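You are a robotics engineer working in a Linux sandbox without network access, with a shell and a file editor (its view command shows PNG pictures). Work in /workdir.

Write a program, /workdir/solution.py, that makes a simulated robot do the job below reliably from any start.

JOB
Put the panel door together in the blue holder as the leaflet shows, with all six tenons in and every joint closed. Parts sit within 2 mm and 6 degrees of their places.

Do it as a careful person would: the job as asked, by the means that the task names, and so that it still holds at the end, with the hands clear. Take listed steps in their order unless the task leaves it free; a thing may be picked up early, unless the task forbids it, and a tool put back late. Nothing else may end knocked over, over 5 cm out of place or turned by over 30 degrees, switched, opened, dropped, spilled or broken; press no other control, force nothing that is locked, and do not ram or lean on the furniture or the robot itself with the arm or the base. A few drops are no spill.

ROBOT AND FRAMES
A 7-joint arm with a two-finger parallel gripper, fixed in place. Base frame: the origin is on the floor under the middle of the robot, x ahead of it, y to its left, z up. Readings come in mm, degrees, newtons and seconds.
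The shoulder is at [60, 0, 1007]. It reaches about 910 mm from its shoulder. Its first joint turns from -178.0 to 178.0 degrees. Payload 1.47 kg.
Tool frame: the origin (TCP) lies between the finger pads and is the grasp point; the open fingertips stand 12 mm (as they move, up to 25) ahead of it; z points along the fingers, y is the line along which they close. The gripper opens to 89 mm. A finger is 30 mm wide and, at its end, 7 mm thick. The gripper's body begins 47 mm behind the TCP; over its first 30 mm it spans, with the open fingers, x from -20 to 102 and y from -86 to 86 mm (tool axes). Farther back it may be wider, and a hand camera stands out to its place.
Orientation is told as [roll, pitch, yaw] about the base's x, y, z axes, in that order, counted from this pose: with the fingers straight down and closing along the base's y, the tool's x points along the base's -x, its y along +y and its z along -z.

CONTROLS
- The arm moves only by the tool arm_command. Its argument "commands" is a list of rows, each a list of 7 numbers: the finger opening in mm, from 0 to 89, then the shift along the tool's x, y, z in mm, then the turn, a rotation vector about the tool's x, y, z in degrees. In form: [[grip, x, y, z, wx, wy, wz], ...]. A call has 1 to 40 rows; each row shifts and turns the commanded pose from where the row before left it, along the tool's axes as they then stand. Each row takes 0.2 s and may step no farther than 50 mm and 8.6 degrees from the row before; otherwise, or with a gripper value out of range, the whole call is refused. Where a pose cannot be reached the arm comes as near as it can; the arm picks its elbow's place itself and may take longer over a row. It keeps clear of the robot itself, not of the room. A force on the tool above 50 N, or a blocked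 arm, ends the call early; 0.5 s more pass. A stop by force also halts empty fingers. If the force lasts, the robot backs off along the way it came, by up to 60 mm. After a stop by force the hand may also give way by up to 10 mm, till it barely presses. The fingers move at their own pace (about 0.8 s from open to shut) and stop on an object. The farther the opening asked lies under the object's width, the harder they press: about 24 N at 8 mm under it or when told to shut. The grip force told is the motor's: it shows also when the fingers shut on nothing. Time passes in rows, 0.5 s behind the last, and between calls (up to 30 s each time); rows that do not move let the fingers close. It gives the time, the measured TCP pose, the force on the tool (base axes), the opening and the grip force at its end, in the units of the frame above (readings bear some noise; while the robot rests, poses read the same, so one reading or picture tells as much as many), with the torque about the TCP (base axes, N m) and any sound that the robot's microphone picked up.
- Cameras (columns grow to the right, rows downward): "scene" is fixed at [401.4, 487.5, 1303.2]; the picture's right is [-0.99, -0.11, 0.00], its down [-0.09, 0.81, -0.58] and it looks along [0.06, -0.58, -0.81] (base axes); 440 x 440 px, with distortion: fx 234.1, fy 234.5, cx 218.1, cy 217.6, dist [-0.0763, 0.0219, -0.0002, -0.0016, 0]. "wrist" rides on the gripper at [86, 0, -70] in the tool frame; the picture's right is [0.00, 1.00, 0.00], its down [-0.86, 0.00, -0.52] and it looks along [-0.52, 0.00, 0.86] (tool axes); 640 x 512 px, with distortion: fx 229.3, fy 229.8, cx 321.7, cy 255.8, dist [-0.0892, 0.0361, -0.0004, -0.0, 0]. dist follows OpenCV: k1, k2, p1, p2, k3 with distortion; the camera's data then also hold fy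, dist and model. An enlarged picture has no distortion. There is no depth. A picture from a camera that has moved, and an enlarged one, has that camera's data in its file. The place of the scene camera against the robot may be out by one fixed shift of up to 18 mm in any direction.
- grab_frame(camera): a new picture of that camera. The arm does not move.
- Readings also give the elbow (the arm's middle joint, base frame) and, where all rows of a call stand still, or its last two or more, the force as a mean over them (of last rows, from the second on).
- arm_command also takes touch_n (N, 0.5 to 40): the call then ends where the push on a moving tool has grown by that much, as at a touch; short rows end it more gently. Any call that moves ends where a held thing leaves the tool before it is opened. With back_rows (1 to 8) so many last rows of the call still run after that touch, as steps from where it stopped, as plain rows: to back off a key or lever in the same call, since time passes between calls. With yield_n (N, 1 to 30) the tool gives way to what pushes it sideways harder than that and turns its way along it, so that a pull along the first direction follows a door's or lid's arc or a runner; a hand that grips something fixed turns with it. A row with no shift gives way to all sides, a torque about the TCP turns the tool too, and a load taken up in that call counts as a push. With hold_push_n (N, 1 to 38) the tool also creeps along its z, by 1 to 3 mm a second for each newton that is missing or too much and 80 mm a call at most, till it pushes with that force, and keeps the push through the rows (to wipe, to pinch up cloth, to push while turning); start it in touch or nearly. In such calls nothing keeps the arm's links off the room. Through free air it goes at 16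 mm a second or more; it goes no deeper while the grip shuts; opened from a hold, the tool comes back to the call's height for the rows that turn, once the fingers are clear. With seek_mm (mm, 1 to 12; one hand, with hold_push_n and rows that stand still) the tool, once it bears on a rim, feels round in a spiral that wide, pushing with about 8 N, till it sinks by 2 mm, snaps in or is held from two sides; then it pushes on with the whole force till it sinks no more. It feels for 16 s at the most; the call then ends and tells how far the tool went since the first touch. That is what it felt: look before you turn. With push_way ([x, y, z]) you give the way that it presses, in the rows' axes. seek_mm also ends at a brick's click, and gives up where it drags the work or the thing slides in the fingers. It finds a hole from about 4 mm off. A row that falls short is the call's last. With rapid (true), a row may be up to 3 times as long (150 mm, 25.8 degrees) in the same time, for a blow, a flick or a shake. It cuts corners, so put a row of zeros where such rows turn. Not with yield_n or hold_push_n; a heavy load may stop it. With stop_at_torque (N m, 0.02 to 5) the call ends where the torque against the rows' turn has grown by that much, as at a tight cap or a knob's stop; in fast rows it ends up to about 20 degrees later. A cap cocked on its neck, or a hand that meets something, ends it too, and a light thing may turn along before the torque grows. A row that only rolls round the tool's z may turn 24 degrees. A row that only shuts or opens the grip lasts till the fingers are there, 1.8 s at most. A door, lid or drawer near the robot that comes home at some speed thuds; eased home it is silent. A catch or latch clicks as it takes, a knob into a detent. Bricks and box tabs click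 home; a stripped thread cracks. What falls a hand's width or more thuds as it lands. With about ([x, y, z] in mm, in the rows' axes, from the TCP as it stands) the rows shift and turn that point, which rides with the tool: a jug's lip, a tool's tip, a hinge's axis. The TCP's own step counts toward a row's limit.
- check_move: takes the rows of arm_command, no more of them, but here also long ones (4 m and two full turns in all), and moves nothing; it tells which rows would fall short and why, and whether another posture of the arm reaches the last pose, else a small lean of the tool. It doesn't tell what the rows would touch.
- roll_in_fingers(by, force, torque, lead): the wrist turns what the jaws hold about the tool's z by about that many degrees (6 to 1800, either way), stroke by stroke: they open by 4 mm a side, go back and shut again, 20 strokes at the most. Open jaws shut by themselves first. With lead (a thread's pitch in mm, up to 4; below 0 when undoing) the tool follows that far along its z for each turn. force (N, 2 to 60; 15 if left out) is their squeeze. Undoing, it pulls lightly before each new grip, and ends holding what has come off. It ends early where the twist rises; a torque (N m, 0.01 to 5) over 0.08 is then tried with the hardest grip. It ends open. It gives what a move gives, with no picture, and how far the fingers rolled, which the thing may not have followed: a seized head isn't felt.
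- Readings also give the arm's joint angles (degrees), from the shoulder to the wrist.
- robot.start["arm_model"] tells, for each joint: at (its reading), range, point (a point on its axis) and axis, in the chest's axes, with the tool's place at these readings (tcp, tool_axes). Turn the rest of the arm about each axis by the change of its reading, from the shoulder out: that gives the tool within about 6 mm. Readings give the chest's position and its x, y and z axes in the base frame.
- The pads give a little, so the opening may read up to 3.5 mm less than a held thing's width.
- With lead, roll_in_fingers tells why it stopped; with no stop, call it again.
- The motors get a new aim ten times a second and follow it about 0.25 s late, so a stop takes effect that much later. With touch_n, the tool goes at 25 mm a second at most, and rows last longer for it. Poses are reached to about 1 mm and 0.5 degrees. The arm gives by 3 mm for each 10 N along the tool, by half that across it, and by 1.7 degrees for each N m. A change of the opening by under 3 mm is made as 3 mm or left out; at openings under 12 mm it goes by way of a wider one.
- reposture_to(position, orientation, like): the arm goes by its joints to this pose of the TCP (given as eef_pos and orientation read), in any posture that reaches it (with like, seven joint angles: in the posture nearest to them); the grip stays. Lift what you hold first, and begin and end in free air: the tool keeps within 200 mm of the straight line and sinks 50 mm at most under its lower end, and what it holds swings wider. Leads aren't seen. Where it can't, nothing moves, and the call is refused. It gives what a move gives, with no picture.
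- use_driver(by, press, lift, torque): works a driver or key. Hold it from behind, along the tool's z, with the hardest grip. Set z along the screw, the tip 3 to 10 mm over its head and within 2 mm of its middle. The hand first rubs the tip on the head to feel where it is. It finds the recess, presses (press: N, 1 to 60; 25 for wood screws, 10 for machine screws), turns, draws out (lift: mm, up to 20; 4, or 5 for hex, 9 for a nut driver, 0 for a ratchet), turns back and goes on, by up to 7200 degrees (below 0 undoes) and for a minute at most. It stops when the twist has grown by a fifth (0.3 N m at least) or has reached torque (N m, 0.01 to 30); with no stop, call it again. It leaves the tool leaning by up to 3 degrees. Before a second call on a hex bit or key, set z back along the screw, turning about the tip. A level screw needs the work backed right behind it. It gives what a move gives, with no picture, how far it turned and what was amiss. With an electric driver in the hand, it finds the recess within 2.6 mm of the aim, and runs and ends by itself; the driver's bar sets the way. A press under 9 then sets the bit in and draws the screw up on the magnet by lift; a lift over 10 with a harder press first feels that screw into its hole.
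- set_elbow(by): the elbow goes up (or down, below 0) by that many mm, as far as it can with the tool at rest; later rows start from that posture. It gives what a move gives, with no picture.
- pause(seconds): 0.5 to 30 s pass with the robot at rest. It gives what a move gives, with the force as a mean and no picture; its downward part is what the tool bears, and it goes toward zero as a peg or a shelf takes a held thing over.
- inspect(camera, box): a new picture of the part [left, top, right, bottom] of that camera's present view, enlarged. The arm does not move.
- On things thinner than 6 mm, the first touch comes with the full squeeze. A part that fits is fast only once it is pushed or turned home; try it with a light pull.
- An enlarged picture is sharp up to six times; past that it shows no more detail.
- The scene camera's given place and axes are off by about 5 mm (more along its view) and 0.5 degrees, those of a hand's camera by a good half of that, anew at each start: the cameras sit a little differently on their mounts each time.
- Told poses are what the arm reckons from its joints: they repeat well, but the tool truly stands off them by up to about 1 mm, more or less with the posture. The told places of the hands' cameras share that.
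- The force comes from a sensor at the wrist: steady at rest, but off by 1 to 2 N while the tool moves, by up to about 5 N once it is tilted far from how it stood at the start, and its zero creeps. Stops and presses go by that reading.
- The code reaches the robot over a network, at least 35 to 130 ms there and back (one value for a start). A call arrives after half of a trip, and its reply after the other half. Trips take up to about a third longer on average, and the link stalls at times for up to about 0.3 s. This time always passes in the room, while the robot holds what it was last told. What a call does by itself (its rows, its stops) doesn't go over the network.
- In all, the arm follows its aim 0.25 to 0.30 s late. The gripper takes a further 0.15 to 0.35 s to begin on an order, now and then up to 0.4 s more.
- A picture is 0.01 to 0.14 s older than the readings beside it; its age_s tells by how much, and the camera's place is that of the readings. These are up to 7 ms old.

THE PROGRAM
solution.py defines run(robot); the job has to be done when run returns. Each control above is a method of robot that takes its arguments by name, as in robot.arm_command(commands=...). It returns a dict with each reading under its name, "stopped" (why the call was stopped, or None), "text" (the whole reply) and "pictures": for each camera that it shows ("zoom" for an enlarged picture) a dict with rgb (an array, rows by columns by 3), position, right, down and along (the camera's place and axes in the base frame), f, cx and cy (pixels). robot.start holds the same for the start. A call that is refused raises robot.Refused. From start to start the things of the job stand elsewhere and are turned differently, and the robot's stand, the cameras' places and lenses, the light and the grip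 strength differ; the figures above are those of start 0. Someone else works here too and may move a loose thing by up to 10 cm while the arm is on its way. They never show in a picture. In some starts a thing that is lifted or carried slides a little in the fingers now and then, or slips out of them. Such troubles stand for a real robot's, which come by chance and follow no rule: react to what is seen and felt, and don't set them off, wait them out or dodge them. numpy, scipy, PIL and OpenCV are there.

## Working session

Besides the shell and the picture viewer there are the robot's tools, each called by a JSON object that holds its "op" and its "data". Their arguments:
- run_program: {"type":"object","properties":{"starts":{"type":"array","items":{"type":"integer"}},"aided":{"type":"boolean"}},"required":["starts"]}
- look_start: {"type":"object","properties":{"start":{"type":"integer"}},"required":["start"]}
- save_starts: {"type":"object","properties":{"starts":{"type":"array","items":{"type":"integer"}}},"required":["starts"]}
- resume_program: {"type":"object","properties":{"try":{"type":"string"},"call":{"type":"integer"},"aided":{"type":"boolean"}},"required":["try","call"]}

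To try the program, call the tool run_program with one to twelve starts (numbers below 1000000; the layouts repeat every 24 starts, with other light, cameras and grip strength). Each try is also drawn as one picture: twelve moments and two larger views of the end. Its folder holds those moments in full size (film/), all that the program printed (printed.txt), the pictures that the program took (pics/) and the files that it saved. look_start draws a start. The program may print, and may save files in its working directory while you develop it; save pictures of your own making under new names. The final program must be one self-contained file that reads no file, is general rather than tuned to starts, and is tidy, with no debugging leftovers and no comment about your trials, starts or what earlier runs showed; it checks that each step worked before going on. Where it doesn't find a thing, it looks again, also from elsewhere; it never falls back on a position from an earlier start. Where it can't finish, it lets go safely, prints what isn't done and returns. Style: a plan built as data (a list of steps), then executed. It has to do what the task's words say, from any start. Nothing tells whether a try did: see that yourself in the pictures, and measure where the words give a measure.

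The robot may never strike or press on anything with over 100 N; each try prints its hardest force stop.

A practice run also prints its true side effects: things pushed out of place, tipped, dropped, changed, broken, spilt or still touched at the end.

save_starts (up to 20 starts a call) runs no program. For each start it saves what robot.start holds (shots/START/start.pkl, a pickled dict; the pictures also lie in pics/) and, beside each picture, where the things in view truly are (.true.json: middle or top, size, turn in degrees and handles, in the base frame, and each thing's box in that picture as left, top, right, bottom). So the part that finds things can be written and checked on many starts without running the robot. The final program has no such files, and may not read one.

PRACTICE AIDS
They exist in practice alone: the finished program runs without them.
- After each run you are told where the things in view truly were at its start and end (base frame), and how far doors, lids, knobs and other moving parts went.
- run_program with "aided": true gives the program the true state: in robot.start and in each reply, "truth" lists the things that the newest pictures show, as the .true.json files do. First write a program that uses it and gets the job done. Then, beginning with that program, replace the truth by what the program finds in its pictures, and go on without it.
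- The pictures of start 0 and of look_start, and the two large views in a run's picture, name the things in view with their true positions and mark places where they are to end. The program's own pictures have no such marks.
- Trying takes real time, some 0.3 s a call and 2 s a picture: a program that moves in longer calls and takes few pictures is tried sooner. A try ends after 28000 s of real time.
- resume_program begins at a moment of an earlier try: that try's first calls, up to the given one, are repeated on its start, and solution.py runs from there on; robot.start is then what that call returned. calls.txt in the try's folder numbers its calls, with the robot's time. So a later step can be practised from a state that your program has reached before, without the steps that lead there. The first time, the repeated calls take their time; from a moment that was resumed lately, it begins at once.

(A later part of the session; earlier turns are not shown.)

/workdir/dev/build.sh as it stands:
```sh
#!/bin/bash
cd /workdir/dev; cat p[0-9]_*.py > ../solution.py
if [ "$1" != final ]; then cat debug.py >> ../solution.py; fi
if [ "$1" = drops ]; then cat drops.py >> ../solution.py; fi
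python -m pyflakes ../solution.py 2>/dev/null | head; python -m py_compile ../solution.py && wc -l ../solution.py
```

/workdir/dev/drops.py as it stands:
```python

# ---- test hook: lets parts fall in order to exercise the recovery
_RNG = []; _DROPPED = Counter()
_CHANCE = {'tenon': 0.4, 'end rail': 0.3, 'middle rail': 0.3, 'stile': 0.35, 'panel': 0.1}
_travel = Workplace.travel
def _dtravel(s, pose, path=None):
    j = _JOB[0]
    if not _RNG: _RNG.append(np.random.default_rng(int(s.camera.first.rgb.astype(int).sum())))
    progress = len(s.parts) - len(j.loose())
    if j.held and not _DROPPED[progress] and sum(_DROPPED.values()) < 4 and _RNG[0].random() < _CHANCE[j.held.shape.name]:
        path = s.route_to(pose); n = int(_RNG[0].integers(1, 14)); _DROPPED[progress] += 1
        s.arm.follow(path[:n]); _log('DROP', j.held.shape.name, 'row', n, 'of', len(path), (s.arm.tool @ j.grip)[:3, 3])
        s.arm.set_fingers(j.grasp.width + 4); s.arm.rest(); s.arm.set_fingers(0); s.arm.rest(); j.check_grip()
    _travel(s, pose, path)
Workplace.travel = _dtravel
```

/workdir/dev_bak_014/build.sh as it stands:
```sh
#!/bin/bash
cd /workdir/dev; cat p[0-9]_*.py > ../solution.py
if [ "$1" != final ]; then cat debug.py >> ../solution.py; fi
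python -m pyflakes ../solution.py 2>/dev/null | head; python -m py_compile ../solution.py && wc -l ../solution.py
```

```bash
cd /workdir/dev; cat p8*.py
```

```text
# ---------------------------------------------------------------- the plan

@dataclass(eq=False)
class Seat:
    """Where a part belongs in the holder's frame, how deep it slides in, and where it enters.

    A part with a drop is let go that far above its seat, which leaves room for a deeper grip.
    One that sticks higher than its slack is drawn out again, instead of being pressed home.
    """
    shape: Shape
    pose: np.ndarray
    depth: float
    mouths: list
    drop: float = 0.0
    slack: float = np.inf


@dataclass
class Step:
    title: str
    seats: list


JOINTS = (-JOINT_SPACING, 0, JOINT_SPACING)
PLAN = [
    Step("lower stile into the holder",
         [Seat(STILE, shift(0, 0, 20), 17.5, [(x, 0, 12) for x in (-150, 150)], slack=3.5)]),
    Step("three tenons into the lower stile",
         [Seat(TENON, shift(x, 0, 39.5), 18.5, [(x, 0, 40)], 5) for x in JOINTS]),
    Step("three rails onto the tenons, grooves inward",
         [Seat(END_RAIL if x else MIDDLE_RAIL, shift(x, 0, 102.5) @ spin(Z * 180 * (x > 0)), 17.5, [(x, 0, 48)])
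          for x in JOINTS]),
    Step("two panels down the grooves",
         [Seat(PANEL, shift(x, 0, 101.5), 132.5, [(x + side, 0, 165) for side in (-70, 70)]) for x in (-75, 75)]),
    Step("three tenons into the rails",
         [Seat(TENON, shift(x, 0, 164.5), 18.5, [(x, 0, 165)], 6) for x in JOINTS]),
    Step("upper stile onto the tenons",
         [Seat(STILE, shift(0, 0, 185) @ spin(X * 180), 17.5, [(x, 0, 172) for x in (-150, 150)])]),
]


# ---------------------------------------------------------------- doing the job

SEATING_TOLERANCE = 1.5
# Sideways shifts of the aim, along and through the door, for one attempt after another.
PROBES = [(0, 0), (0, 0), (1.5, 0), (-1.5, 0), (0, 1.2), (0, -1.2)]
WIGGLES = (1.0, 1.8, 2.6)
SIDEWAYS_STIFFNESS = 6.0
MOST_SETBACKS = 5


class Joiner:
    """Carries out the plan, one part after another."""

    def __init__(self, robot):
        self.arm = Arm(robot)
        self.place = Workplace(self.arm)
        self.camera, self.planner = self.place.camera, self.place.planner
        self.held = self.grasp = self.grip = None
        self.closed_up = False

    def open_seats(self, step):
        return [seat for seat in step.seats if all(part.seat is not seat for part in self.place.parts)]

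    def loose(self):
        return [part for part in self.place.parts if part.seat is None]

    def fitting(self, shape, pose, seat, obstacles):
        """The best transfer of a part to a seat, or None."""
        if seat.shape is not shape:
            return None
        goal = raised(self.place.holder @ seat.pose, seat.drop)
        return self.planner.transfer(shape, pose, [goal], seat.depth + HOVER - seat.drop, obstacles)

    def free_spots(self, part, obstacles):
        """Free places on the board for a part, each as the poses that it could take there; the best first."""
        shape, holder = part.shape, self.place.holder
        standing = Boxes(*(values[obstacles.corners()[:, 2].reshape(-1, 8).max(1) > holder[2, 3] - 5]
                           for values in (obstacles.poses, obstacles.halves)))
        if shape is PANEL:
            yield [holder @ slot for slot in PANEL_SLOTS if not standing.contain(carry(holder @ slot, [Z]))[0]]
            return
        for resting in shape.restings:
            height = BOARD_TOP + np.abs(resting[2, :3]) @ shape.half
            poses = [holder @ shift(x, y, height) @ spin(Z * yaw) @ resting
                     for x in range(-360, 361, 40) for y in range(-200, 81, 20) for yaw in (0, 90)]
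            rooms = [shape.hull.at(pose).clearance(standing + shape.hull.at(part.pose), 45)
                     - np.linalg.norm(pose[:2, 3] - self.arm.kinematics.shoulder[:2]) / 100 for pose in poses]
            for index in np.argsort(rooms)[::-1][:12:2]:
                turned = [frame((spin(Z * turn) @ poses[index])[:3, :3], poses[index][:3, 3])
                          for turn in range(0, 360, 45)]
                yield [pose for pose in turned if shape.hull.at(pose).clearance(standing) > 8]

    def parking(self, part, seats):
        """A transfer to a free spot from where the part can go to one of the seats, if any are given."""
        shape, obstacles = part.shape, self.place.obstacles(part)
        for goals in self.free_spots(part, obstacles):
            while goals and (transfer := self.planner.transfer(shape, part.pose, goals, LIFT, obstacles)):
                if not seats or any(self.fitting(shape, transfer.goal, seat, obstacles) for seat in seats):
                    return transfer
                goals = [goal for goal in goals
                         if not any(np.allclose(goal @ turn, transfer.goal) for turn in shape.symmetries)]
        return None

    def advance(self, seats):
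        """Fits one part into one of the seats, or moves a part so that this becomes possible."""
        parts = [part for part in self.loose() if any(seat.shape is part.shape for seat in seats)]
        if not parts:
            raise Setback(f"no {seats[0].shape.name} is in sight")
        transfers = [[self.fitting(part.shape, part.pose, seat, self.place.obstacles(part)) for seat in seats]
                     for part in parts]
        costs = np.array([[transfer.cost if transfer else np.inf for transfer in row] for row in transfers])
        # Awkward seats and awkward parts go first, while there is most room; spare parts may wait.
        pairs = [(column.argmin(), j) for j, column in enumerate(costs.T)]
        if len(parts) <= len(seats) or np.isinf(costs).all():
            pairs += [(i, row.argmin()) for i, row in enumerate(costs)]
        tried = []
        for i, j in sorted(pairs, key=lambda pair: -costs[pair]):
            if transfers[i][j]:
                return self.fit_part(parts[i], transfers[i][j], seats[j])
            if np.isinf(costs[i]).all() and i not in tried:
                tried.append(i)
                if transfer := self.parking(parts[i], seats):
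                    return self.park(parts[i], transfer)
        for part, other, seat in itertools.product(parts, self.loose(), seats):
            if other is not part and self.fitting(part.shape, part.pose, seat, self.place.obstacles(part, other)):
                if transfer := self.parking(other, ()):
                    return self.park(other, transfer)
        for part in parts:
            table = OVER_THE_TABLE.at(self.place.holder)
            if drag := self.planner.drag(part.shape, part.pose, self.place.obstacles(part), table):
                self.drag(part, *drag)
                raise Setback(f"the {part.shape.name} had to be dragged to where it can be taken")
        raise Setback(f"no {parts[0].shape.name} can be taken as it lies")

    def drag(self, part, tool, way):
        """Presses lightly on a part with the closed fingertips and draws it along."""
        self.arm.opening = 0.0
        self.place.travel(raised(tool, LIFT))
        self.place.parts.remove(part)
        self.arm.move(raised(tool, -8), 3, touch_n=3)
        pressed = raised(self.arm.aim, -3)
        self.arm.follow([pressed] + straight(pressed, shift(way) @ pressed, 5), touch_n=22)
        self.arm.move(raised(self.arm.aim, LIFT + 5), 10)

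    def fit_part(self, part, transfer, seat):
        self.arm.opening = transfer.grasp.opening
        goal = self.place.measure_seat(seat, transfer.tool) @ raised(transfer.goal, -seat.drop)
        self.pick(part, transfer.grasp)
        felt = self.insert(goal, seat, 12)
        seen = self.release(goal, (0.7, 0.7, 3, 0.7, 0.4, 0.7))[2, 3] - goal[2, 3]
        part.pose, part.seat = goal, seat
        if max(felt - seat.drop, seen) > SEATING_TOLERANCE:
            self.press_home(part)

    def park(self, part, transfer):
        self.pick(part, transfer.grasp)
        self.set_down(transfer.goal)

    def set_down(self, goal):
        part, pose = self.held, inverse(self.place.holder) @ goal
        self.insert(goal, Seat(part.shape, pose, LIFT - HOVER, [pose[:3, 3]]), 4)
        part.pose = levelled(self.release(goal, leeway(part.shape, 1.5)))

    def pick(self, part, grasp):
        self.arm.opening = grasp.opening
        self.place.examine(part, grasp)
        tool = part.pose @ grasp.tool
        self.place.parts.remove(part)
        self.arm.move(backed(tool, STAND_OFF - 8))
        self.arm.move(tool, 10, touch_n=5)
        if distance(self.arm.tool, tool)[0] < 3:
            self.arm.set_fingers(0)
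        if abs(self.arm.gap - grasp.width) > 3:
            self.let_go(grasp.opening)
            raise Setback(f"the {part.shape.name} was missed")
        # The pads centre the part and square it; along them it stays as it stood.
        slide = difference(self.arm.tool, tool) * (1, 0, 1, 0, 1, 0)
        self.held, self.grasp, self.grip = part, grasp, nudge(slide) @ inverse(grasp.tool)
        self.place.load = part.shape.hull.at(self.grip)
        self.arm.move(raised(self.arm.aim, LIFT), 10, touch_n=15)
        self.check_grip()

    def check_grip(self):
        if self.arm.gap < self.grasp.width - 3:
            name = self.held.shape.name
            self.held, self.place.load = None, Boxes()
            raise Setback(f"the {name} slipped out of the fingers")

    def measure_grip(self, knocked):
        """Finds how the part sits in the fingers: it may have slid down, or have been turned."""
        self.check_grip()
        shape, pose, closing = self.held.shape, self.arm.tool @ self.grip, self.arm.tool[:3, 1]
        contact = carry(pose, self.grasp.contact)
        views = [self.camera.zoom(np.r_[[contact], np.clip(
            shape.hull.at(pose).corners(), contact - (70, 70, 140), contact + 70)])]
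        if shape is PANEL:
            corners = carry(pose, CORNERS[CORNERS[:, 1] > 0] * shape.half * (1, 0, 1))
            views += [self.camera.zoom(around(corner, 5))
                      for corner in corners[views[0].sees(corners, shape.hull.grown(-2).at(pose))]]
        level = unit(np.cross(closing, Z))
        axes = frame(np.c_[level, closing, np.cross(level, closing)], contact)
        guesses = [(0, (0.5, 0.5, 2.5, 0.4, 0.2, 0.3), 0.0), (-12, (0.5, 0.5, 4, 0.4, 0.2, 0.3), 0.08)]
        # A panel is seen edge-on, which hardly tells a small turn from a slide.
        if knocked or shape is not PANEL:
            guesses.append((0, (3, 0.5, 3, 0.4, 3, 0.3), 0.02 if knocked else 0.06))
        fit, _ = max(((fit_edges(shape, raised(pose, slide), views, spread, axes=axes), doubt)
                      for slide, spread, doubt in guesses), key=lambda guess: guess[0].support - guess[1])
        if fit.support > 0.5:
            self.grip = inverse(views[0].tool) @ fit.pose
            self.place.load = shape.hull.at(self.grip)

    def above(self, goal):
        return (self.arm.tool @ self.grip - goal)[2, 3]

    def lower(self, height, force):
        """Lowers the held part by that much, unless it bears before; tells whether it got there."""
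        end = raised(self.arm.aim, -height)
        arrived = self.arm.follow(straight(self.arm.aim, end, 3) + [end] * 2, touch_n=force)
        self.check_grip()
        return arrived

    def wiggle(self, radius):
        """Moves the held part once round a level circle."""
        middle = self.arm.aim
        self.arm.follow([shift(carry(spin(Z * turn), X * radius)) @ middle for turn in range(0, 361, 30)]
                        + [middle] * 3)

    def enters(self, goal, seat):
        """Works the part's end into the mouth in two short steps; tells whether it went in."""
        def caught(firmly):
            push, twist = (self.arm.force - force)[2], (self.arm.torque - torque) @ self.arm.tool[:3, 1]
            # A part that is caught at one end would swing in the fingers long before it pushes hard.
            return push > firmly or (push > 1.5 and abs(twist) > 0.1)

        force, torque = self.arm.force, self.arm.torque
        for inside in (3.5, 7.5):
            if not self.lower(self.above(goal) - seat.depth + inside, 10):
                return False
            for radius in WIGGLES:
                if caught(2.5):
                    self.wiggle(radius)
            if caught(6):
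                return False
            aside = (self.arm.force - force) * (1, 1, 0)
            if np.linalg.norm(aside) > 3:
                self.arm.follow([shift(aside / SIDEWAYS_STIFFNESS) @ self.arm.aim] * 3)
        return True

    def insert(self, goal, seat, force):
        """Slides the held part in, feeling about if it meets the rim; returns how far it stays above its goal."""
        self.place.travel(raised(goal, seat.depth + HOVER) @ inverse(self.grip))
        for attempt, probe in enumerate(PROBES):
            self.measure_grip(knocked=attempt > 0)
            aim = shift(self.place.holder[:3, :2] @ probe) @ goal
            start = raised(aim, seat.depth + 3) @ inverse(self.grip)
            if self.arm.settle_at(start, carry(self.place.holder, seat.mouths)) and self.enters(goal, seat):
                self.lower(self.above(goal) - (seat.drop or -2 - force / 2), force)
                if self.above(goal) < seat.slack:
                    return self.above(goal)
            self.arm.move(raised(aim, seat.depth + HOVER) @ inverse(self.grip), 10)
            self.arm.resync()
        raise Setback(f"the {self.held.shape.name} does not go in")

    def let_go(self, opening):
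        self.arm.set_fingers(opening)
        self.held, self.place.load = None, Boxes()
        self.arm.move(backed(self.arm.aim), 15)

    def release(self, goal, spread):
        """Lets go of the part and checks that it stays; returns its pose as seen."""
        part = self.held
        self.let_go(self.grasp.opening)
        view = self.camera.zoom(around(carry(goal, self.grasp.contact), min(part.shape.half.max() + 10, 65)))
        fit = fit_edges(part.shape, goal, [view], spread, self.place.screens().grown(-0.3))
        if fit.support < 0.55:
            raise Setback(f"the {part.shape.name} did not stay in place")
        self.place.parts.append(part)
        return fit.pose

    def press_home(self, part):
        """Presses a part down with the closed fingertips, and feels whether it is in its seat."""
        self.arm.opening = 0.0
        spots = [(x, 0, 0) for x in JOINTS] if part.shape is STILE else [(0, 0, 0)]
        along = self.place.holder[:3, 0]
        for spot in self.place.nearest_first(carry(part.pose, spots) + Z * part.shape.half[2]):
            tools = [touching(spot, heading(along) + side, along[:2] * lean)
                     for lean in range(0, 31, 10) for side in (0, 180)]
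            tool = next((tool for tool in tools if self.planner.reaches(raised(tool, 25))), tools[-1])
            self.place.travel(raised(tool, 25))
            self.arm.move(raised(tool, -14), 3, touch_n=20)
            above = (self.arm.tool - tool)[2, 3]
            self.arm.move(raised(tool, 25 + max(0, above)), 15)
            if above > 2 * SEATING_TOLERANCE:
                part.pose, part.seat = raised(part.pose, above), None
                raise Setback(f"the {part.shape.name} does not go home")

    def free_hand(self):
        """Puts a part that is still held back where it came from, or else straight down."""
        try:
            self.arm.rest()
            self.check_grip()
            part = self.held
            self.set_down(part.pose)
            self.place.parts.remove(part)
        except Setback as setback:
            print(f"Setback: {setback}.")
            if self.held:
                self.arm.move(raised(self.arm.aim, -300), 5, touch_n=4)
                self.let_go(self.grasp.opening)

    def next_seats(self):
        """The open seats of the first step that is not done."""
        return next(filter(None, map(self.open_seats, PLAN)), [])

    def take_stock(self):
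        """Looks over the table; a part that turns out to be in an open seat counts as fitted."""
        seats = self.next_seats() if self.place.holder is not None else []
        self.place.take_stock([(seat.shape, [seat.pose]) for seat in seats])
        for seat, part in itertools.product(seats, self.loose()):
            for turn in part.shape.symmetries if part.shape is seat.shape else ():
                goal = self.place.holder @ seat.pose @ turn
                if np.all(np.less(distance(goal, part.pose), (2.5, 4))):
                    part.pose, part.seat = goal, seat

    def close_up(self):
        """Presses the joints shut and looks the door over."""
        self.press_home(next(part for part in self.place.parts if part.seat is PLAN[-1].seats[0]))
        self.closed_up = True
        if self.place.forget_moved(self.place.wide_views(STATIONS[1:4])):
            raise Setback("a part has left the door")

    def work(self):
        """Does the steps in their order, taking stock anew after each setback; returns what is not done."""
        setbacks, stale = Counter(), True
        while self.next_seats() or not self.closed_up:
            try:
                if stale:
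                    self.take_stock()
                stale = False
                self.advance(self.next_seats()) if self.next_seats() else self.close_up()
            except (Setback, self.arm.robot.Refused) as setback:
                print(f"Setback: {setback}.")
                if self.held:
                    self.free_hand()
                stale, progress = True, len(self.place.parts) - len(self.loose())
                setbacks[progress] += 1
                if setbacks[progress] > MOST_SETBACKS:
                    break
        self.arm.move(self.planner.drawn_in(raised(self.arm.aim, 40)), touch_n=10)
        return [step.title for step in PLAN if self.open_seats(step)] + ["closing the joints"] * (not self.closed_up)


def run(robot):
    undone = Joiner(robot).work()
    for title in undone:
        print(f"Not done: {title}.")
    if not undone:
        print("The door is put together.")
```

```bash
cd /workdir/dev; ./build.sh drops; cat debug.py
```

```text
1922 ../solution.py


# ======== development harness (not part of the final program)
import pickle, time, sys, traceback
np.set_printoptions(precision=2, suppress=True, linewidth=200)
_LOG = []; _FITS = []; _N = [0, 0.0]; _TRUTH = {}; _PIC = {}
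def _log(*a):
    line = '%03d %5.0f ' % tuple(_N) + ' '.join(str(x) for x in a)
    with open('log.txt', 'a') as f: f.write(line + '\n')
_SEEN = []; _JOB = []
def _watch(out):
    held = _JOB and _JOB[0].held
    for t in out['truth']:
        c = np.array(t['centre'], float)
        if not any(w in t['name'] for w in ('rail', 'stile', 'tenon', 'panel', 'leaflet', 'holder', 'board')): continue
        if held and held.shape.name in t['name'] and np.linalg.norm(c - (_JOB[0].arm.tool @ _JOB[0].grip)[:3, 3]) < 4: continue
        if not any(n == t['name'] and np.linalg.norm(c - p) < 2.5 for n, p in _SEEN):
            _SEEN.append((t['name'], c))
            if _N[0] > 20: _log('TRUTH', t['name'], c, {k: v for k, v in t.items() if 'turn' in k or 'tilt' in k or 'yaw' in k})
_ji = Joiner.__init__
def _jinit(s, r): _ji(s, r); _JOB.append(s)
Joiner.__init__ = _jinit
class _Robot:
    def __init__(s, r):
        s._r = r; s.start = r.start; s.Refused = r.Refused
        if r.start.get('truth'): _watch(r.start)
    def __getattr__(s, name):
        def call(**k):
            _N[0] += 1
            try: out = getattr(s._r, name)(**k)
            except s.Refused as e:
                _log('REFUSED', name, e); raise
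            _N[1] = out.get('clock', _N[1])
            for p in (out.get('pictures') or {}).values(): p['call'] = _N[0]
            if out.get('truth'): _watch(out)
            if name in ('set_elbow',): _log(name, k, out['joint angles'])
            if out.get('stopped'): _log('  stop:', out['stopped'][:150].replace('the force on the tool changed by as much as was asked; the commanded pose now lies on the row\'s line, as far along as the tool got', 'touch'), np.array(out['force']), 'gap', out['finger_gap'])
            for w in ('thud', 'click', 'sound', 'crack'):
                if w in out['text'] and name != 'inspect': _log('  SOUND', [l for l in out['text'].split('\n') if w in l][:1]); break
            return out
        return call
_vi = View.__init__
def _vinit(s, picture, tool, opening, camera):
    _vi(s, picture, tool, opening, camera); s.meta = {k: v for k, v in picture.items() if k != 'rgb'}; s.opening = opening
View.__init__ = _vinit
_fe = fit_edges
def fit_edges(shape, pose, views, spread, screens=Boxes(), axes=None):
    f = _fe(shape, pose, views, spread, screens, axes); who = sys._getframe(1).f_code.co_name
    if who == '<listcomp>': who = sys._getframe(2).f_code.co_name
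    a = pose if axes is None else axes
    d = difference(a, f.pose @ inverse(pose) @ a)
    if who == '<genexpr>': who = sys._getframe(2).f_code.co_name
    if who not in ('find_holder', 'find_leaflet', 'search', 'calibrate'):
        _log('  fit', who, shape.name, [v.meta.get('call') for v in views][-3:], d, 'sup %.2f n %d' % (f.support, f.points))
    _FITS.append(dict(who=who, name=shape.name, edges=shape.edges, solid=(shape.solid.poses, shape.solid.halves), pose=pose, spread=spread, axes=axes,
                      screens=(screens.poses, screens.halves), views=[(v.meta, v.tool, v.opening) for v in views], mount=views[0].camera.mount,
                      tint=views[0].camera.board_tint, result=f.pose, support=f.support, n=_N[0]))
    return f
def _wrap(cls, name, after):
    g = getattr(cls, name)
    def h(s, *a, **k):
        r = g(s, *a, **k); after(s, r, *a, **k); return r
    setattr(cls, name, h)
def _before(cls, name, fn):
    g = getattr(cls, name)
    def h(s, *a, **k):
        fn(s, *a, **k); return g(s, *a, **k)
    setattr(cls, name, h)
def _pp(p): return '%s@%s yaw%.0f tilt%.1f' % (p.shape.name, p.pose[:3, 3].round(1), heading(p.pose[:3, 0]), angle_between(p.pose[:3, 2], Z))
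_before(Joiner, 'fit_part', lambda s, p, t, seat: _log('FIT', _pp(p), '->', seat.pose[:3, 3], 'w%d lean %.0f/%.0f cost %.1f' % (t.grasp.width, lean_of(p.pose @ t.grasp.tool), lean_of(t.tool), t.cost), t.grasp.contact))
_before(Joiner, 'park', lambda s, p, t: _log('PARK', _pp(p), '->', t.goal[:3, 3], 'w%d lean %.0f/%.0f cost %.1f' % (t.grasp.width, lean_of(p.pose @ t.grasp.tool), lean_of(t.tool), t.cost)))
_before(Joiner, 'drag', lambda s, p, t, w: _log('DRAG', _pp(p), w, 'lean %.0f' % lean_of(t)))
_W = [0, 0]
def _w0(s, goal, seat): _W[:] = [s.arm.force, s.arm.torque, goal]
_before(Joiner, 'enters', _w0)
_wrap(Joiner, 'enters', lambda s, r, goal, seat: _log('  enters', r))
_wrap(Joiner, 'lower', lambda s, r, h, force: _log('  lower: above %.2f' % s.above(_W[2]), 'off', (s.arm.tool @ s.grip - _W[2])[:2, 3], 'dF', (s.arm.force - _W[0]).round(1), 'dT', (s.arm.torque - _W[1]) @ s.arm.tool[:3, :3]))
_wrap(Joiner, 'wiggle', lambda s, r, rad: _log('  wiggle', rad, 'above %.2f' % s.above(_W[2]), 'dF', (s.arm.force - _W[0]).round(1), 'dT', (s.arm.torque - _W[1]) @ s.arm.tool[:3, :3]))
_before(Joiner, 'press_home', lambda s, p: _log('PRESS', _pp(p)))
_wrap(Joiner, 'release', lambda s, r, goal, sp: _log('  released', (r - goal)[:3, 3]))
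_wrap(Joiner, 'pick', lambda s, r, p, g: _log('  picked gap', s.arm.gap, 'F', s.arm.force, 'q', s.arm.joints.round()))
_wrap(Arm, 'settle_at', lambda s, r, p, m: _log('  settled', (s.tool - p)[:3, 3], difference(p, s.tool)[3:]))
_wrap(Workplace, 'take_stock', lambda s, r, v: _log('STOCK', s.holder[:3, 3], s.leaflet is not None, [_pp(p) for p in s.parts if p.seat is None and (p.shape is not TENON or p.pose[2, 2] < 0.99)], len(s.parts)))
_ev = edge_votes
def edge_votes(*a):
    r = _ev(*a); _log('  votes', r); return r
_fi = Evidence.fill
def _fill(s, shape, pose):
    r = _fi(s, shape, pose)
    if r is not None and r < 0.3 and sys._getframe(1).f_code.co_name == 'is_gone': _log('  fill', shape.name, pose[:3, 3].round(), round(r, 2))
    return r
Evidence.fill = _fill
_si = Setback.__init__
def _sinit(s, *a): _log('SETBACK', *a); _si(s, *a)
Setback.__init__ = _sinit
_run = run
def run(robot):
    t0 = time.time()
    try: _run(_Robot(robot))
    except Exception:
        _log(traceback.format_exc()); print(traceback.format_exc()[-600:])
    pickle.dump(_FITS, open('fits.pkl', 'wb')); _log('END real %.0f cpu %.0f' % (time.time() - t0, time.process_time()))
_STATES = []
def _dump(s, seats):
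    W = s.place; seats_all = [q for st in PLAN for q in st.seats]
    _STATES.append(dict(n=_N[0], holder=W.holder, leaflet=W.leaflet, aim=s.arm.aim, mount=s.camera.mount, tint=s.camera.board_tint,
        parts=[(p.shape.name, p.pose, seats_all.index(p.seat) if p.seat else None) for p in W.parts]))
    pickle.dump(_STATES, open('states.pkl', 'wb'))
_before(Joiner, 'advance', _dump)
```

{"op": "run_program", "data": {"starts": [48,49,53,54,55,66,67,68,70,71], "aided": true}}

```text
start 48: the program ran to its end; ended at 1966 s after 985 calls; force stops 0; side effects: none; picture: runs/017_start48/film.png
truly, at the start (base frame, mm): door stile middle [605.0, 71.0, 769.0], turned 103.0 degrees; door stile middle [535.0, 80.0, 769.0], turned -90.0 degrees; end rail middle [783.0, 205.0, 811.0], turned -77.0 degrees; middle rail middle [733.0, 318.0, 811.0], turned -34.0 degrees; end rail middle [746.0, 457.0, 811.0], turned -11.0 degrees; loose tenon middle [520.0, 415.0, 767.0], turned -90.0 degrees; loose tenon middle [520.0, 365.0, 767.0], turned -90.0 degrees; loose tenon middle [520.0, 315.0, 767.0], turned -90.0 degrees; loose tenon middle [575.0, 415.0, 767.0], turned -90.0 degrees; loose tenon middle [575.0, 315.0, 767.0], turned -90.0 degrees; door panel middle [582.0, -220.0, 818.0], turned -90.0 degrees; door panel middle [682.0, -220.0, 818.0], turned -90.0 degrees; door parts board middle [645.0, 80.0, 755.0], turned -90.0 degrees
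truly, at the end (base frame, mm): door stile middle [706.0, 82.0, 779.0], turned -90.0 degrees; door stile middle [535.0, 80.0, 769.0], turned -90.0 degrees; end rail middle [706.0, -68.0, 861.0], turned 89.0 degrees; middle rail middle [706.0, 82.0, 861.0], turned 91.0 degrees; end rail middle [706.0, 232.0, 861.0], turned -90.0 degrees; door panel middle [706.0, 8.0, 861.0], turned 90.0 degrees; door panel middle [682.0, -239.0, 818.0], turned -90.0 degrees; door holder middle [705.0, 81.0, 763.0], turned -90.0 degrees; door leaflet middle [934.0, 26.0, 873.0], turned -90.0 degrees; blue t-shirt middle [712.0, -482.0, 758.0], its own corners (two of the hem, then the upper outer ends) [[562.0, -597.0, 742.0], [645.0, -471.0, 765.0], [595.0, -544.0, 746.0], [474.0, -517.0, 747.0]], the middle of its top edge [576.0, -355.0, 742.0], 25% lying open; door parts board middle [645.0, 80.0, 755.0], turned -90.0 degrees
Setback: the tenon slipped out of the fingers.
Setback: the end rail slipped out of the fingers.
Setback: the panel does not go in.
Setback: the panel does not go in.
Setback: the panel does not go in.
Setback: the panel does not go in.
Setback: the panel does not go in.
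Setback: the panel does not go in.
Setback: the panel does not go in.
Setback: the panel does not go in.
Not done: two panels down the grooves.
Not done: three tenons into the rails.
Not done: upper stile onto the tenons.
Not done: closing the joints.

start 49: the program ran to its end; ended at 490 s after 235 calls; force stops 0; side effects: none; picture: runs/017_start49/film.png
truly, at the start (base frame, mm): door stile middle [610.0, 80.0, 769.0], turned -90.0 degrees; door stile middle [535.0, 80.0, 769.0], turned -90.0 degrees; end rail middle [644.0, 448.0, 811.0], turned -19.0 degrees; middle rail middle [750.0, 438.0, 811.0], turned -78.0 degrees; end rail middle [870.0, 351.0, 793.0], turned -5.0 degrees; loose tenon middle [520.0, 415.0, 767.0], turned -90.0 degrees; loose tenon middle [520.0, 365.0, 767.0], turned -90.0 degrees; loose tenon middle [520.0, 315.0, 767.0], turned -90.0 degrees; loose tenon middle [575.0, 415.0, 767.0], turned -90.0 degrees; loose tenon middle [575.0, 365.0, 767.0], turned -90.0 degrees; loose tenon middle [575.0, 315.0, 767.0], turned -90.0 degrees; door panel middle [582.0, -220.0, 818.0], turned -90.0 degrees; door panel middle [682.0, -220.0, 818.0], turned -90.0 degrees; door parts board middle [645.0, 80.0, 755.0], turned -90.0 degrees; door holder middle [705.0, 80.0, 763.0], turned -90.0 degrees
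truly, at the end (base frame, mm): door stile middle [705.0, 81.0, 779.0], turned -90.0 degrees; door stile middle [535.0, 80.0, 769.0], turned -90.0 degrees; end rail middle [644.0, 448.0, 811.0], turned -19.0 degrees; middle rail middle [606.0, 1.0, 811.0], turned 0.0 degrees; end rail middle [507.0, -199.0, 769.0], turned -159.0 degrees; loose tenon middle [705.0, -70.0, 799.0], turned 90.0 degrees; loose tenon middle [705.0, 81.0, 799.0], turned -90.0 degrees; loose tenon middle [520.0, 315.0, 767.0], turned -90.0 degrees; loose tenon middle [575.0, 415.0, 767.0], turned -90.0 degrees; loose tenon middle [705.0, 230.0, 799.0], turned -90.0 degrees; loose tenon middle [575.0, 315.0, 767.0], turned -90.0 degrees; door panel middle [582.0, -220.0, 818.0], turned -90.0 degrees; door panel middle [682.0, -220.0, 818.0], turned -90.0 degrees
Setback: the stile slipped out of the fingers.
Setback: the middle rail slipped out of the fingers.
Setback: the arm was stopped on its way (None).
Setback: the arm was stopped on its way (None).
Setback: the arm was stopped on its way (None).
Setback: the arm was stopped on its way (None).
Setback: the arm was stopped on its way (None).
Not done: three rails onto the tenons, grooves inward.
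Not done: two panels down the grooves.
Not done: three tenons into the rails.
Not done: upper stile onto the tenons.
Not done: closing the joints.

start 53: the program ran to its end; ended at 1086 s after 509 calls; force stops 0; side effects: none; picture: runs/017_start53/film.png
truly, at the start (base frame, mm): door stile middle [510.0, 80.0, 769.0], turned -90.0 degrees; door stile middle [435.0, 80.0, 769.0], turned -90.0 degrees; end rail middle [550.0, 325.0, 811.0], turned -175.0 degrees; middle rail middle [797.0, 430.0, 750.0], turned 104.0 degrees; end rail middle [699.0, 316.0, 811.0], turned -175.0 degrees; loose tenon middle [420.0, 415.0, 767.0], turned -90.0 degrees; loose tenon middle [420.0, 365.0, 767.0], turned -90.0 degrees; loose tenon middle [420.0, 315.0, 767.0], turned -90.0 degrees; loose tenon middle [475.0, 415.0, 767.0], turned -90.0 degrees; loose tenon middle [475.0, 365.0, 767.0], turned -90.0 degrees; loose tenon middle [475.0, 315.0, 767.0], turned -90.0 degrees; door panel middle [482.0, -220.0, 818.0], turned -90.0 degrees; door panel middle [582.0, -220.0, 818.0], turned -90.0 degrees; door parts board middle [545.0, 80.0, 755.0], turned -90.0 degrees; door holder middle [605.0, 80.0, 763.0], turned -90.0 degrees
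truly, at the end (base frame, mm): door stile middle [605.0, 80.0, 779.0], turned -90.0 degrees; door stile middle [435.0, 80.0, 769.0], turned -90.0 degrees; end rail middle [605.0, 231.0, 861.0], turned -90.0 degrees; middle rail middle [605.0, 80.0, 861.0], turned -88.0 degrees; end rail middle [606.0, -70.0, 861.0], turned 89.0 degrees; loose tenon middle [502.0, 323.0, 767.0], turned -132.0 degrees; loose tenon middle [475.0, 365.0, 767.0], turned -90.0 degrees; loose tenon middle [475.0, 315.0, 767.0], turned -90.0 degrees; door panel middle [606.0, 4.0, 861.0], turned 90.0 degrees; door panel middle [620.0, -287.0, 768.0], turned 27.0 degrees
Setback: the tenon slipped out of the fingers.
Setback: the tenon slipped out of the fingers.
Setback: the end rail slipped out of the fingers.
Setback: the panel slipped out of the fingers.
Setback: no panel can be taken as it lies.
Setback: no panel can be taken as it lies.
Setback: no panel can be taken as it lies.
Setback: no panel can be taken as it lies.
Setback: no panel can be taken as it lies.
Not done: two panels down the grooves.
Not done: three tenons into the rails.
Not done: upper stile onto the tenons.
Not done: closing the joints.

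start 54: the program ran to its end; ended at 783 s after 375 calls; force stops 0; side effects: none; picture: runs/017_start54/film.png
truly, at the start (base frame, mm): door stile middle [560.0, 30.0, 769.0], turned -90.0 degrees; door stile middle [485.0, 30.0, 769.0], turned -90.0 degrees; end rail middle [482.0, 457.0, 802.0], turned -116.0 degrees; middle rail middle [756.0, 380.0, 811.0], turned 98.0 degrees; end rail middle [832.0, 313.0, 750.0], turned 90.0 degrees; loose tenon middle [470.0, 365.0, 767.0], turned -90.0 degrees; loose tenon middle [470.0, 315.0, 767.0], turned -90.0 degrees; loose tenon middle [470.0, 265.0, 767.0], turned -90.0 degrees; loose tenon middle [525.0, 365.0, 767.0], turned -90.0 degrees; loose tenon middle [525.0, 315.0, 767.0], turned -90.0 degrees; loose tenon middle [525.0, 265.0, 767.0], turned -90.0 degrees; door panel middle [532.0, -270.0, 818.0], turned -90.0 degrees; door panel middle [632.0, -270.0, 818.0], turned -90.0 degrees; door parts board middle [595.0, 30.0, 755.0], turned -90.0 degrees; door holder middle [655.0, 30.0, 763.0], turned -90.0 degrees
truly, at the end (base frame, mm): door stile middle [655.0, 31.0, 779.0], turned -90.0 degrees; door stile middle [485.0, 30.0, 769.0], turned -90.0 degrees; end rail middle [655.0, -119.0, 861.0], turned 90.0 degrees; middle rail middle [656.0, 31.0, 861.0], turned 90.0 degrees; end rail middle [832.0, 313.0, 750.0], turned 90.0 degrees; loose tenon middle [470.0, 365.0, 767.0], turned -90.0 degrees; loose tenon middle [622.0, 192.0, 777.0], turned -93.0 degrees; loose tenon middle [618.0, 149.0, 777.0], turned -166.0 degrees; loose tenon middle [656.0, 181.0, 799.0], turned -90.0 degrees; door panel middle [532.0, -270.0, 818.0], turned -90.0 degrees; door panel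 middle [632.0, -270.0, 818.0], turned -90.0 degrees; door parts board middle [595.0, 30.0, 755.0], turned -90.0 degrees; door holder middle [655.0, 30.0, 763.0], turned -90.0 degrees
Setback: the tenon slipped out of the fingers.
Setback: the tenon slipped out of the fingers.
Setback: no end rail is in sight.
Setback: no end rail is in sight.
Setback: no end rail is in sight.
Setback: no end rail is in sight.
Setback: no end rail is in sight.
Setback: no end rail is in sight.
Not done: three rails onto the tenons, grooves inward.
Not done: two panels down the grooves.
Not done: three tenons into the rails.
Not done: upper stile onto the tenons.
Not done: closing the joints.

start 55: the program ran to its end; ended at 1925 s after 677 calls; force stops 0; side effects: none; picture: runs/017_start55/film.png
truly, at the start (base frame, mm): door stile middle [560.0, 80.0, 769.0], turned -90.0 degrees; door stile middle [485.0, 80.0, 769.0], turned -90.0 degrees; end rail middle [425.0, 498.0, 802.0], turned 64.0 degrees; middle rail middle [712.0, 298.0, 811.0], turned 10.0 degrees; end rail middle [850.0, 340.0, 750.0], turned 77.0 degrees; loose tenon middle [470.0, 415.0, 767.0], turned -90.0 degrees; loose tenon middle [470.0, 365.0, 767.0], turned -90.0 degrees; loose tenon middle [470.0, 315.0, 767.0], turned -90.0 degrees; loose tenon middle [525.0, 415.0, 767.0], turned -90.0 degrees; loose tenon middle [525.0, 365.0, 767.0], turned -90.0 degrees; loose tenon middle [525.0, 315.0, 767.0], turned -90.0 degrees; door panel middle [532.0, -220.0, 818.0], turned -90.0 degrees; door panel middle [632.0, -220.0, 818.0], turned -90.0 degrees; door parts board middle [595.0, 80.0, 755.0], turned -90.0 degrees; door holder middle [655.0, 80.0, 763.0], turned -90.0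 degrees
truly, at the end (base frame, mm): door stile middle [656.0, 80.0, 779.0], turned -90.0 degrees; door stile middle [485.0, 80.0, 769.0], turned -90.0 degrees; end rail middle [425.0, 498.0, 802.0], turned 64.0 degrees; middle rail middle [712.0, 298.0, 811.0], turned 10.0 degrees; end rail middle [850.0, 340.0, 750.0], turned 77.0 degrees; loose tenon middle [484.0, 400.0, 779.0], turned -97.0 degrees; loose tenon middle [656.0, 80.0, 799.0], turned -90.0 degrees; loose tenon middle [656.0, 230.0, 799.0], turned -90.0 degrees; loose tenon middle [656.0, -71.0, 799.0], turned 90.0 degrees; loose tenon middle [611.0, 256.0, 761.0], turned -91.0 degrees; door panel middle [532.0, -220.0, 818.0], turned -90.0 degrees; door panel middle [632.0, -220.0, 818.0], turned -90.0 degrees; door holder middle [655.0, 80.0, 763.0], turned -90.0 degrees; door leaflet middle [877.0, 68.0, 873.0], turned -90.0 degrees; door parts board middle [595.0, 80.0, 755.0], turned -90.0 degrees; blue t-shirt middle [662.0, -482.0, 758.0], its own corners (two of the hem, then the upper outer ends) [[512.0, -597.0, 742.0], [595.0, -471.0, 765.0], [545.0, -544.0, 746.0], [424.0, -517.0, 747.0]], the middle of its top edge [526.0, -355.0, 742.0], 25% lying open
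Setback: the tenon slipped out of the fingers.
Setback: the tenon slipped out of the fingers.
Setback: the end rail is not where it was.
Setback: there is no room for a close look.
Setback: there is no room for a close look.
Setback: there is no room for a close look.
Setback: there is no room for a close look.
Setback: there is no room for a close look.
Not done: three rails onto the tenons, grooves inward.
Not done: two panels down the grooves.
Not done: three tenons into the rails.
Not done: upper stile onto the tenons.
Not done: closing the joints.

start 66: the program ran to its end; ended at 1192 s after 567 calls; force stops 0; side effects: none; picture: runs/017_start66/film.png
truly, at the start (base frame, mm): door stile middle [560.0, -20.0, 769.0], turned -90.0 degrees; door stile middle [485.0, -20.0, 769.0], turned -90.0 degrees; end rail middle [733.0, 70.0, 811.0], turned -56.0 degrees; middle rail middle [751.0, 214.0, 811.0], turned -178.0 degrees; end rail middle [846.0, 339.0, 760.0], turned -169.0 degrees; loose tenon middle [470.0, 315.0, 767.0], turned -90.0 degrees; loose tenon middle [470.0, 265.0, 767.0], turned -90.0 degrees; loose tenon middle [470.0, 215.0, 767.0], turned -90.0 degrees; loose tenon middle [525.0, 315.0, 767.0], turned -90.0 degrees; loose tenon middle [525.0, 265.0, 767.0], turned -90.0 degrees; loose tenon middle [525.0, 215.0, 767.0], turned -90.0 degrees; door panel middle [532.0, -320.0, 818.0], turned -90.0 degrees; door panel middle [632.0, -320.0, 818.0], turned -90.0 degrees
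truly, at the end (base frame, mm): door stile middle [656.0, -20.0, 779.0], turned -90.0 degrees; door stile middle [656.0, -20.0, 944.0], turned -90.0 degrees; end rail middle [655.0, 130.0, 861.0], turned -91.0 degrees; middle rail middle [656.0, -20.0, 861.0], turned 90.0 degrees; end rail middle [655.0, -170.0, 861.0], turned 88.0 degrees; door panel middle [656.0, 55.0, 861.0], turned 90.0 degrees; door panel middle [656.0, -94.0, 861.0], turned -90.0 degrees; door parts board middle [595.0, -20.0, 755.0], turned -90.0 degrees; door holder middle [655.0, -20.0, 763.0], turned -90.0 degrees
Setback: the arm was stopped on its way (stopped in row 4: the held thing left the tool; the commanded pose is now the measured one).
Setback: the stile slipped out of the fingers.
Setback: the tenon slipped out of the fingers.
Setback: the tenon slipped out of the fingers.
Setback: the end rail slipped out of the fingers.
Setback: the tenon slipped out of the fingers.
The door is put together.

start 67: the program ran to its end; ended at 1051 s after 463 calls; force stops 0; side effects: none; picture: runs/017_start67/film.png
truly, at the start (base frame, mm): door stile middle [510.0, 80.0, 769.0], turned -90.0 degrees; door stile middle [435.0, 80.0, 769.0], turned -90.0 degrees; end rail middle [682.0, 223.0, 811.0], turned -42.0 degrees; middle rail middle [736.0, 441.0, 802.0], turned 107.0 degrees; end rail middle [652.0, 435.0, 811.0], turned 107.0 degrees; loose tenon middle [420.0, 415.0, 767.0], turned -90.0 degrees; loose tenon middle [420.0, 365.0, 767.0], turned -90.0 degrees; loose tenon middle [420.0, 315.0, 767.0], turned -90.0 degrees; loose tenon middle [475.0, 415.0, 767.0], turned -90.0 degrees; loose tenon middle [475.0, 365.0, 767.0], turned -90.0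 degrees; loose tenon middle [475.0, 315.0, 767.0], turned -90.0 degrees; door panel middle [482.0, -220.0, 818.0], turned -90.0 degrees; door panel middle [582.0, -220.0, 818.0], turned -90.0 degrees; door parts board middle [545.0, 80.0, 755.0], turned -90.0 degrees; door holder middle [605.0, 80.0, 763.0], turned -90.0 degrees
truly, at the end (base frame, mm): door stile middle [606.0, 80.0, 779.0], turned -90.0 degrees; door stile middle [435.0, 80.0, 769.0], turned -90.0 degrees; end rail middle [606.0, 229.0, 861.0], turned -90.0 degrees; middle rail middle [607.0, 80.0, 861.0], turned 89.0 degrees; end rail middle [606.0, -70.0, 861.0], turned 90.0 degrees; loose tenon middle [421.0, 416.0, 767.0], turned -90.0 degrees; loose tenon middle [420.0, 315.0, 767.0], turned -90.0 degrees; loose tenon middle [475.0, 365.0, 767.0], turned -90.0 degrees; door panel middle [606.0, 5.0, 861.0], turned 90.0 degrees; door panel middle [656.0, -221.0, 764.0], turned -89.0 degrees
Setback: the arm was stopped on its way (stopped in row 4: the held thing left the tool; the commanded pose is now the measured one).
Setback: the stile slipped out of the fingers.
Setback: the tenon slipped out of the fingers.
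Setback: the end rail slipped out of the fingers.
Setback: a part has been moved.
Setback: the panel slipped out of the fingers.
Setback: no panel can be taken as it lies.
Setback: no panel can be taken as it lies.
Setback: no panel can be taken as it lies.
Setback: no panel can be taken as it lies.
Setback: no panel can be taken as it lies.
Not done: two panels down the grooves.
Not done: three tenons into the rails.
Not done: upper stile onto the tenons.
Not done: closing the joints.

start 68: the program ran to its end; ended at 1934 s after 712 calls; force stops 0; side effects: dr rail is still touched; picture: runs/017_start68/film.png
truly, at the start (base frame, mm): door stile middle [519.0, -24.0, 769.0], turned 98.0 degrees; door stile middle [435.0, 30.0, 769.0], turned -90.0 degrees; end rail middle [561.0, 262.0, 811.0], turned 16.0 degrees; middle rail middle [794.0, 413.0, 760.0], turned -179.0 degrees; end rail middle [631.0, 266.0, 811.0], turned 116.0 degrees; loose tenon middle [420.0, 365.0, 767.0], turned -90.0 degrees; loose tenon middle [420.0, 315.0, 767.0], turned -90.0 degrees; loose tenon middle [420.0, 265.0, 767.0], turned -90.0 degrees; loose tenon middle [475.0, 365.0, 767.0], turned -90.0 degrees; loose tenon middle [475.0, 315.0, 767.0], turned -90.0 degrees; loose tenon middle [475.0, 265.0, 767.0], turned -90.0 degrees; door panel middle [482.0, -270.0, 818.0], turned -90.0 degrees; door panel middle [582.0, -270.0, 818.0], turned -90.0 degrees; door parts board middle [545.0, 30.0, 755.0], turned -90.0 degrees; door holder middle [605.0, 30.0, 763.0], turned -90.0 degrees
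truly, at the end (base frame, mm): door stile middle [605.0, 30.0, 779.0], turned -90.0 degrees; door stile middle [435.0, 30.0, 769.0], turned -90.0 degrees; end rail middle [605.0, -120.0, 861.0], turned 90.0 degrees; middle rail middle [605.0, 30.0, 861.0], turned 90.0 degrees; end rail middle [433.0, 301.0, 903.0], turned -90.0 degrees; loose tenon middle [420.0, 265.0, 767.0], turned -90.0 degrees; loose tenon middle [475.0, 315.0, 767.0], turned -89.0 degrees; loose tenon middle [475.0, 265.0, 767.0], turned -90.0 degrees; door panel middle [605.0, -45.0, 861.0], turned -90.0 degrees; door panel middle [757.0, 174.0, 798.0], turned -93.0 degrees; door parts board middle [545.0, 30.0, 755.0], turned -90.0 degrees; door holder middle [605.0, 30.0, 763.0], turned -90.0 degrees
Setback: the stile slipped out of the fingers.
Setback: the panel did not stay in place.
Setback: no end rail is in sight.
Setback: the arm was stopped on its way (None).
Setback: the arm was stopped on its way (None).
Setback: the arm was stopped on its way (None).
Setback: the tenon was missed.
Setback: the tenon was missed.
Setback: a part has been moved.
Not done: three tenons into the lower stile.
Not done: three rails onto the tenons, grooves inward.
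Not done: two panels down the grooves.
Not done: three tenons into the rails.
Not done: upper stile onto the tenons.
Not done: closing the joints.

start 70: the program ran to its end; ended at 1070 s after 521 calls; force stops 0; side effects: none; picture: runs/017_start70/film.png
truly, at the start (base frame, mm): door stile middle [460.0, 80.0, 769.0], turned -90.0 degrees; door stile middle [385.0, 80.0, 769.0], turned -90.0 degrees; end rail middle [474.0, 445.0, 811.0], turned 37.0 degrees; middle rail middle [644.0, 259.0, 811.0], turned -121.0 degrees; end rail middle [637.0, 321.0, 811.0], turned 116.0 degrees; loose tenon middle [370.0, 415.0, 767.0], turned -90.0 degrees; loose tenon middle [370.0, 365.0, 767.0], turned -90.0 degrees; loose tenon middle [370.0, 315.0, 767.0], turned -90.0 degrees; loose tenon middle [425.0, 415.0, 767.0], turned -90.0 degrees; loose tenon middle [425.0, 365.0, 767.0], turned -90.0 degrees; loose tenon middle [425.0, 315.0, 767.0], turned -90.0 degrees; door panel middle [432.0, -220.0, 818.0], turned -90.0 degrees; door panel middle [532.0, -220.0, 818.0], turned -90.0 degrees; door parts board middle [495.0, 80.0, 755.0], turned -90.0 degrees; door holder middle [555.0, 80.0, 763.0], turned -90.0 degrees; door leaflet middle [819.0, 78.0, 873.0], turned -92.0 degrees
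truly, at the end (base frame, mm): door stile middle [556.0, 81.0, 779.0], turned -90.0 degrees; door stile middle [556.0, 80.0, 944.0], turned -90.0 degrees; end rail middle [555.0, -69.0, 861.0], turned 89.0 degrees; middle rail middle [556.0, 80.0, 861.0], turned -90.0 degrees; end rail middle [556.0, 230.0, 861.0], turned -90.0 degrees; door panel middle [556.0, 5.0, 861.0], turned 90.0 degrees; door panel middle [556.0, 155.0, 861.0], turned 90.0 degrees; door parts board middle [495.0, 80.0, 755.0], turned -90.0 degrees; door holder middle [555.0, 80.0, 763.0], turned -90.0 degrees
Setback: the tenon slipped out of the fingers.
Setback: the end rail slipped out of the fingers.
Setback: the tenon slipped out of the fingers.
The door is put together.

start 71: the program ran to its end; ended at 1940 s after 803 calls; force stops 0; side effects: none; picture: runs/017_start71/film.png
truly, at the start (base frame, mm): door stile middle [510.0, 180.0, 769.0], turned -90.0 degrees; door stile middle [435.0, 180.0, 769.0], turned -90.0 degrees; end rail middle [695.0, 235.0, 811.0], turned 69.0 degrees; middle rail middle [667.0, 549.0, 811.0], turned -90.0 degrees; end rail middle [585.0, 535.0, 811.0], turned 43.0 degrees; loose tenon middle [420.0, 515.0, 767.0], turned -90.0 degrees; loose tenon middle [420.0, 465.0, 767.0], turned -90.0 degrees; loose tenon middle [420.0, 415.0, 767.0], turned -90.0 degrees; loose tenon middle [475.0, 515.0, 767.0], turned -90.0 degrees; loose tenon middle [475.0, 465.0, 767.0], turned -90.0 degrees; loose tenon middle [475.0, 415.0, 767.0], turned -90.0 degrees; door panel middle [482.0, -120.0, 818.0], turned -90.0 degrees; door panel middle [582.0, -120.0, 818.0], turned -90.0 degrees; door parts board middle [545.0, 180.0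, 755.0], turned -90.0 degrees; door holder middle [605.0, 180.0, 763.0], turned -90.0 degrees; door leaflet middle [833.0, 262.0, 873.0], turned -92.0 degrees
truly, at the end (base frame, mm): door stile middle [605.0, 180.0, 779.0], turned -90.0 degrees; door stile middle [505.0, 18.0, 919.0], turned 11.0 degrees; end rail middle [605.0, 330.0, 861.0], turned -90.0 degrees; middle rail middle [605.0, 179.0, 861.0], turned 90.0 degrees; end rail middle [605.0, 30.0, 861.0], turned 90.0 degrees; loose tenon middle [468.0, 467.0, 779.0], turned -90.0 degrees; loose tenon middle [477.0, 465.0, 767.0], turned -90.0 degrees; loose tenon middle [605.0, 180.0, 924.0], turned -90.0 degrees; door panel middle [605.0, 104.0, 861.0], turned 90.0 degrees; door panel middle [605.0, 255.0, 861.0], turned 90.0 degrees; door holder middle [605.0, 180.0, 763.0], turned -90.0 degrees; door parts board middle [545.0, 180.0, 755.0], turned -90.0 degrees; door leaflet middle [833.0, 262.0, 873.0], turned -92.0 degrees; blue t-shirt middle [612.0, -382.0, 758.0], its own corners (two of the hem, then the upper outer ends) [[462.0, -497.0, 742.0], [545.0, -371.0, 765.0], [495.0, -444.0, 746.0], [374.0, -417.0, 747.0]], the middle of its top edge [476.0, -255.0, 742.0], 25% lying open
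Setback: the arm was stopped on its way (stopped in row 2: the held thing left the tool; the commanded pose is now the measured one).
Setback: the stile slipped out of the fingers.
Setback: a part has been moved.
Setback: the tenon does not go in.
Setback: the tenon slipped out of the fingers.
Setback: the middle rail slipped out of the fingers.
Setback: a part has been moved.
Setback: the tenon was missed.
Setback: the tenon slipped out of the fingers.
Setback: there is no free way for the hand.
Setback: there is no free way for the hand.
Setback: there is no free way for the hand.
Setback: there is no free way for the hand.
Setback: there is no free way for the hand.
Setback: there is no free way for the hand.
Not done: three tenons into the rails.
Not done: upper stile onto the tenons.
Not done: closing the joints.
```

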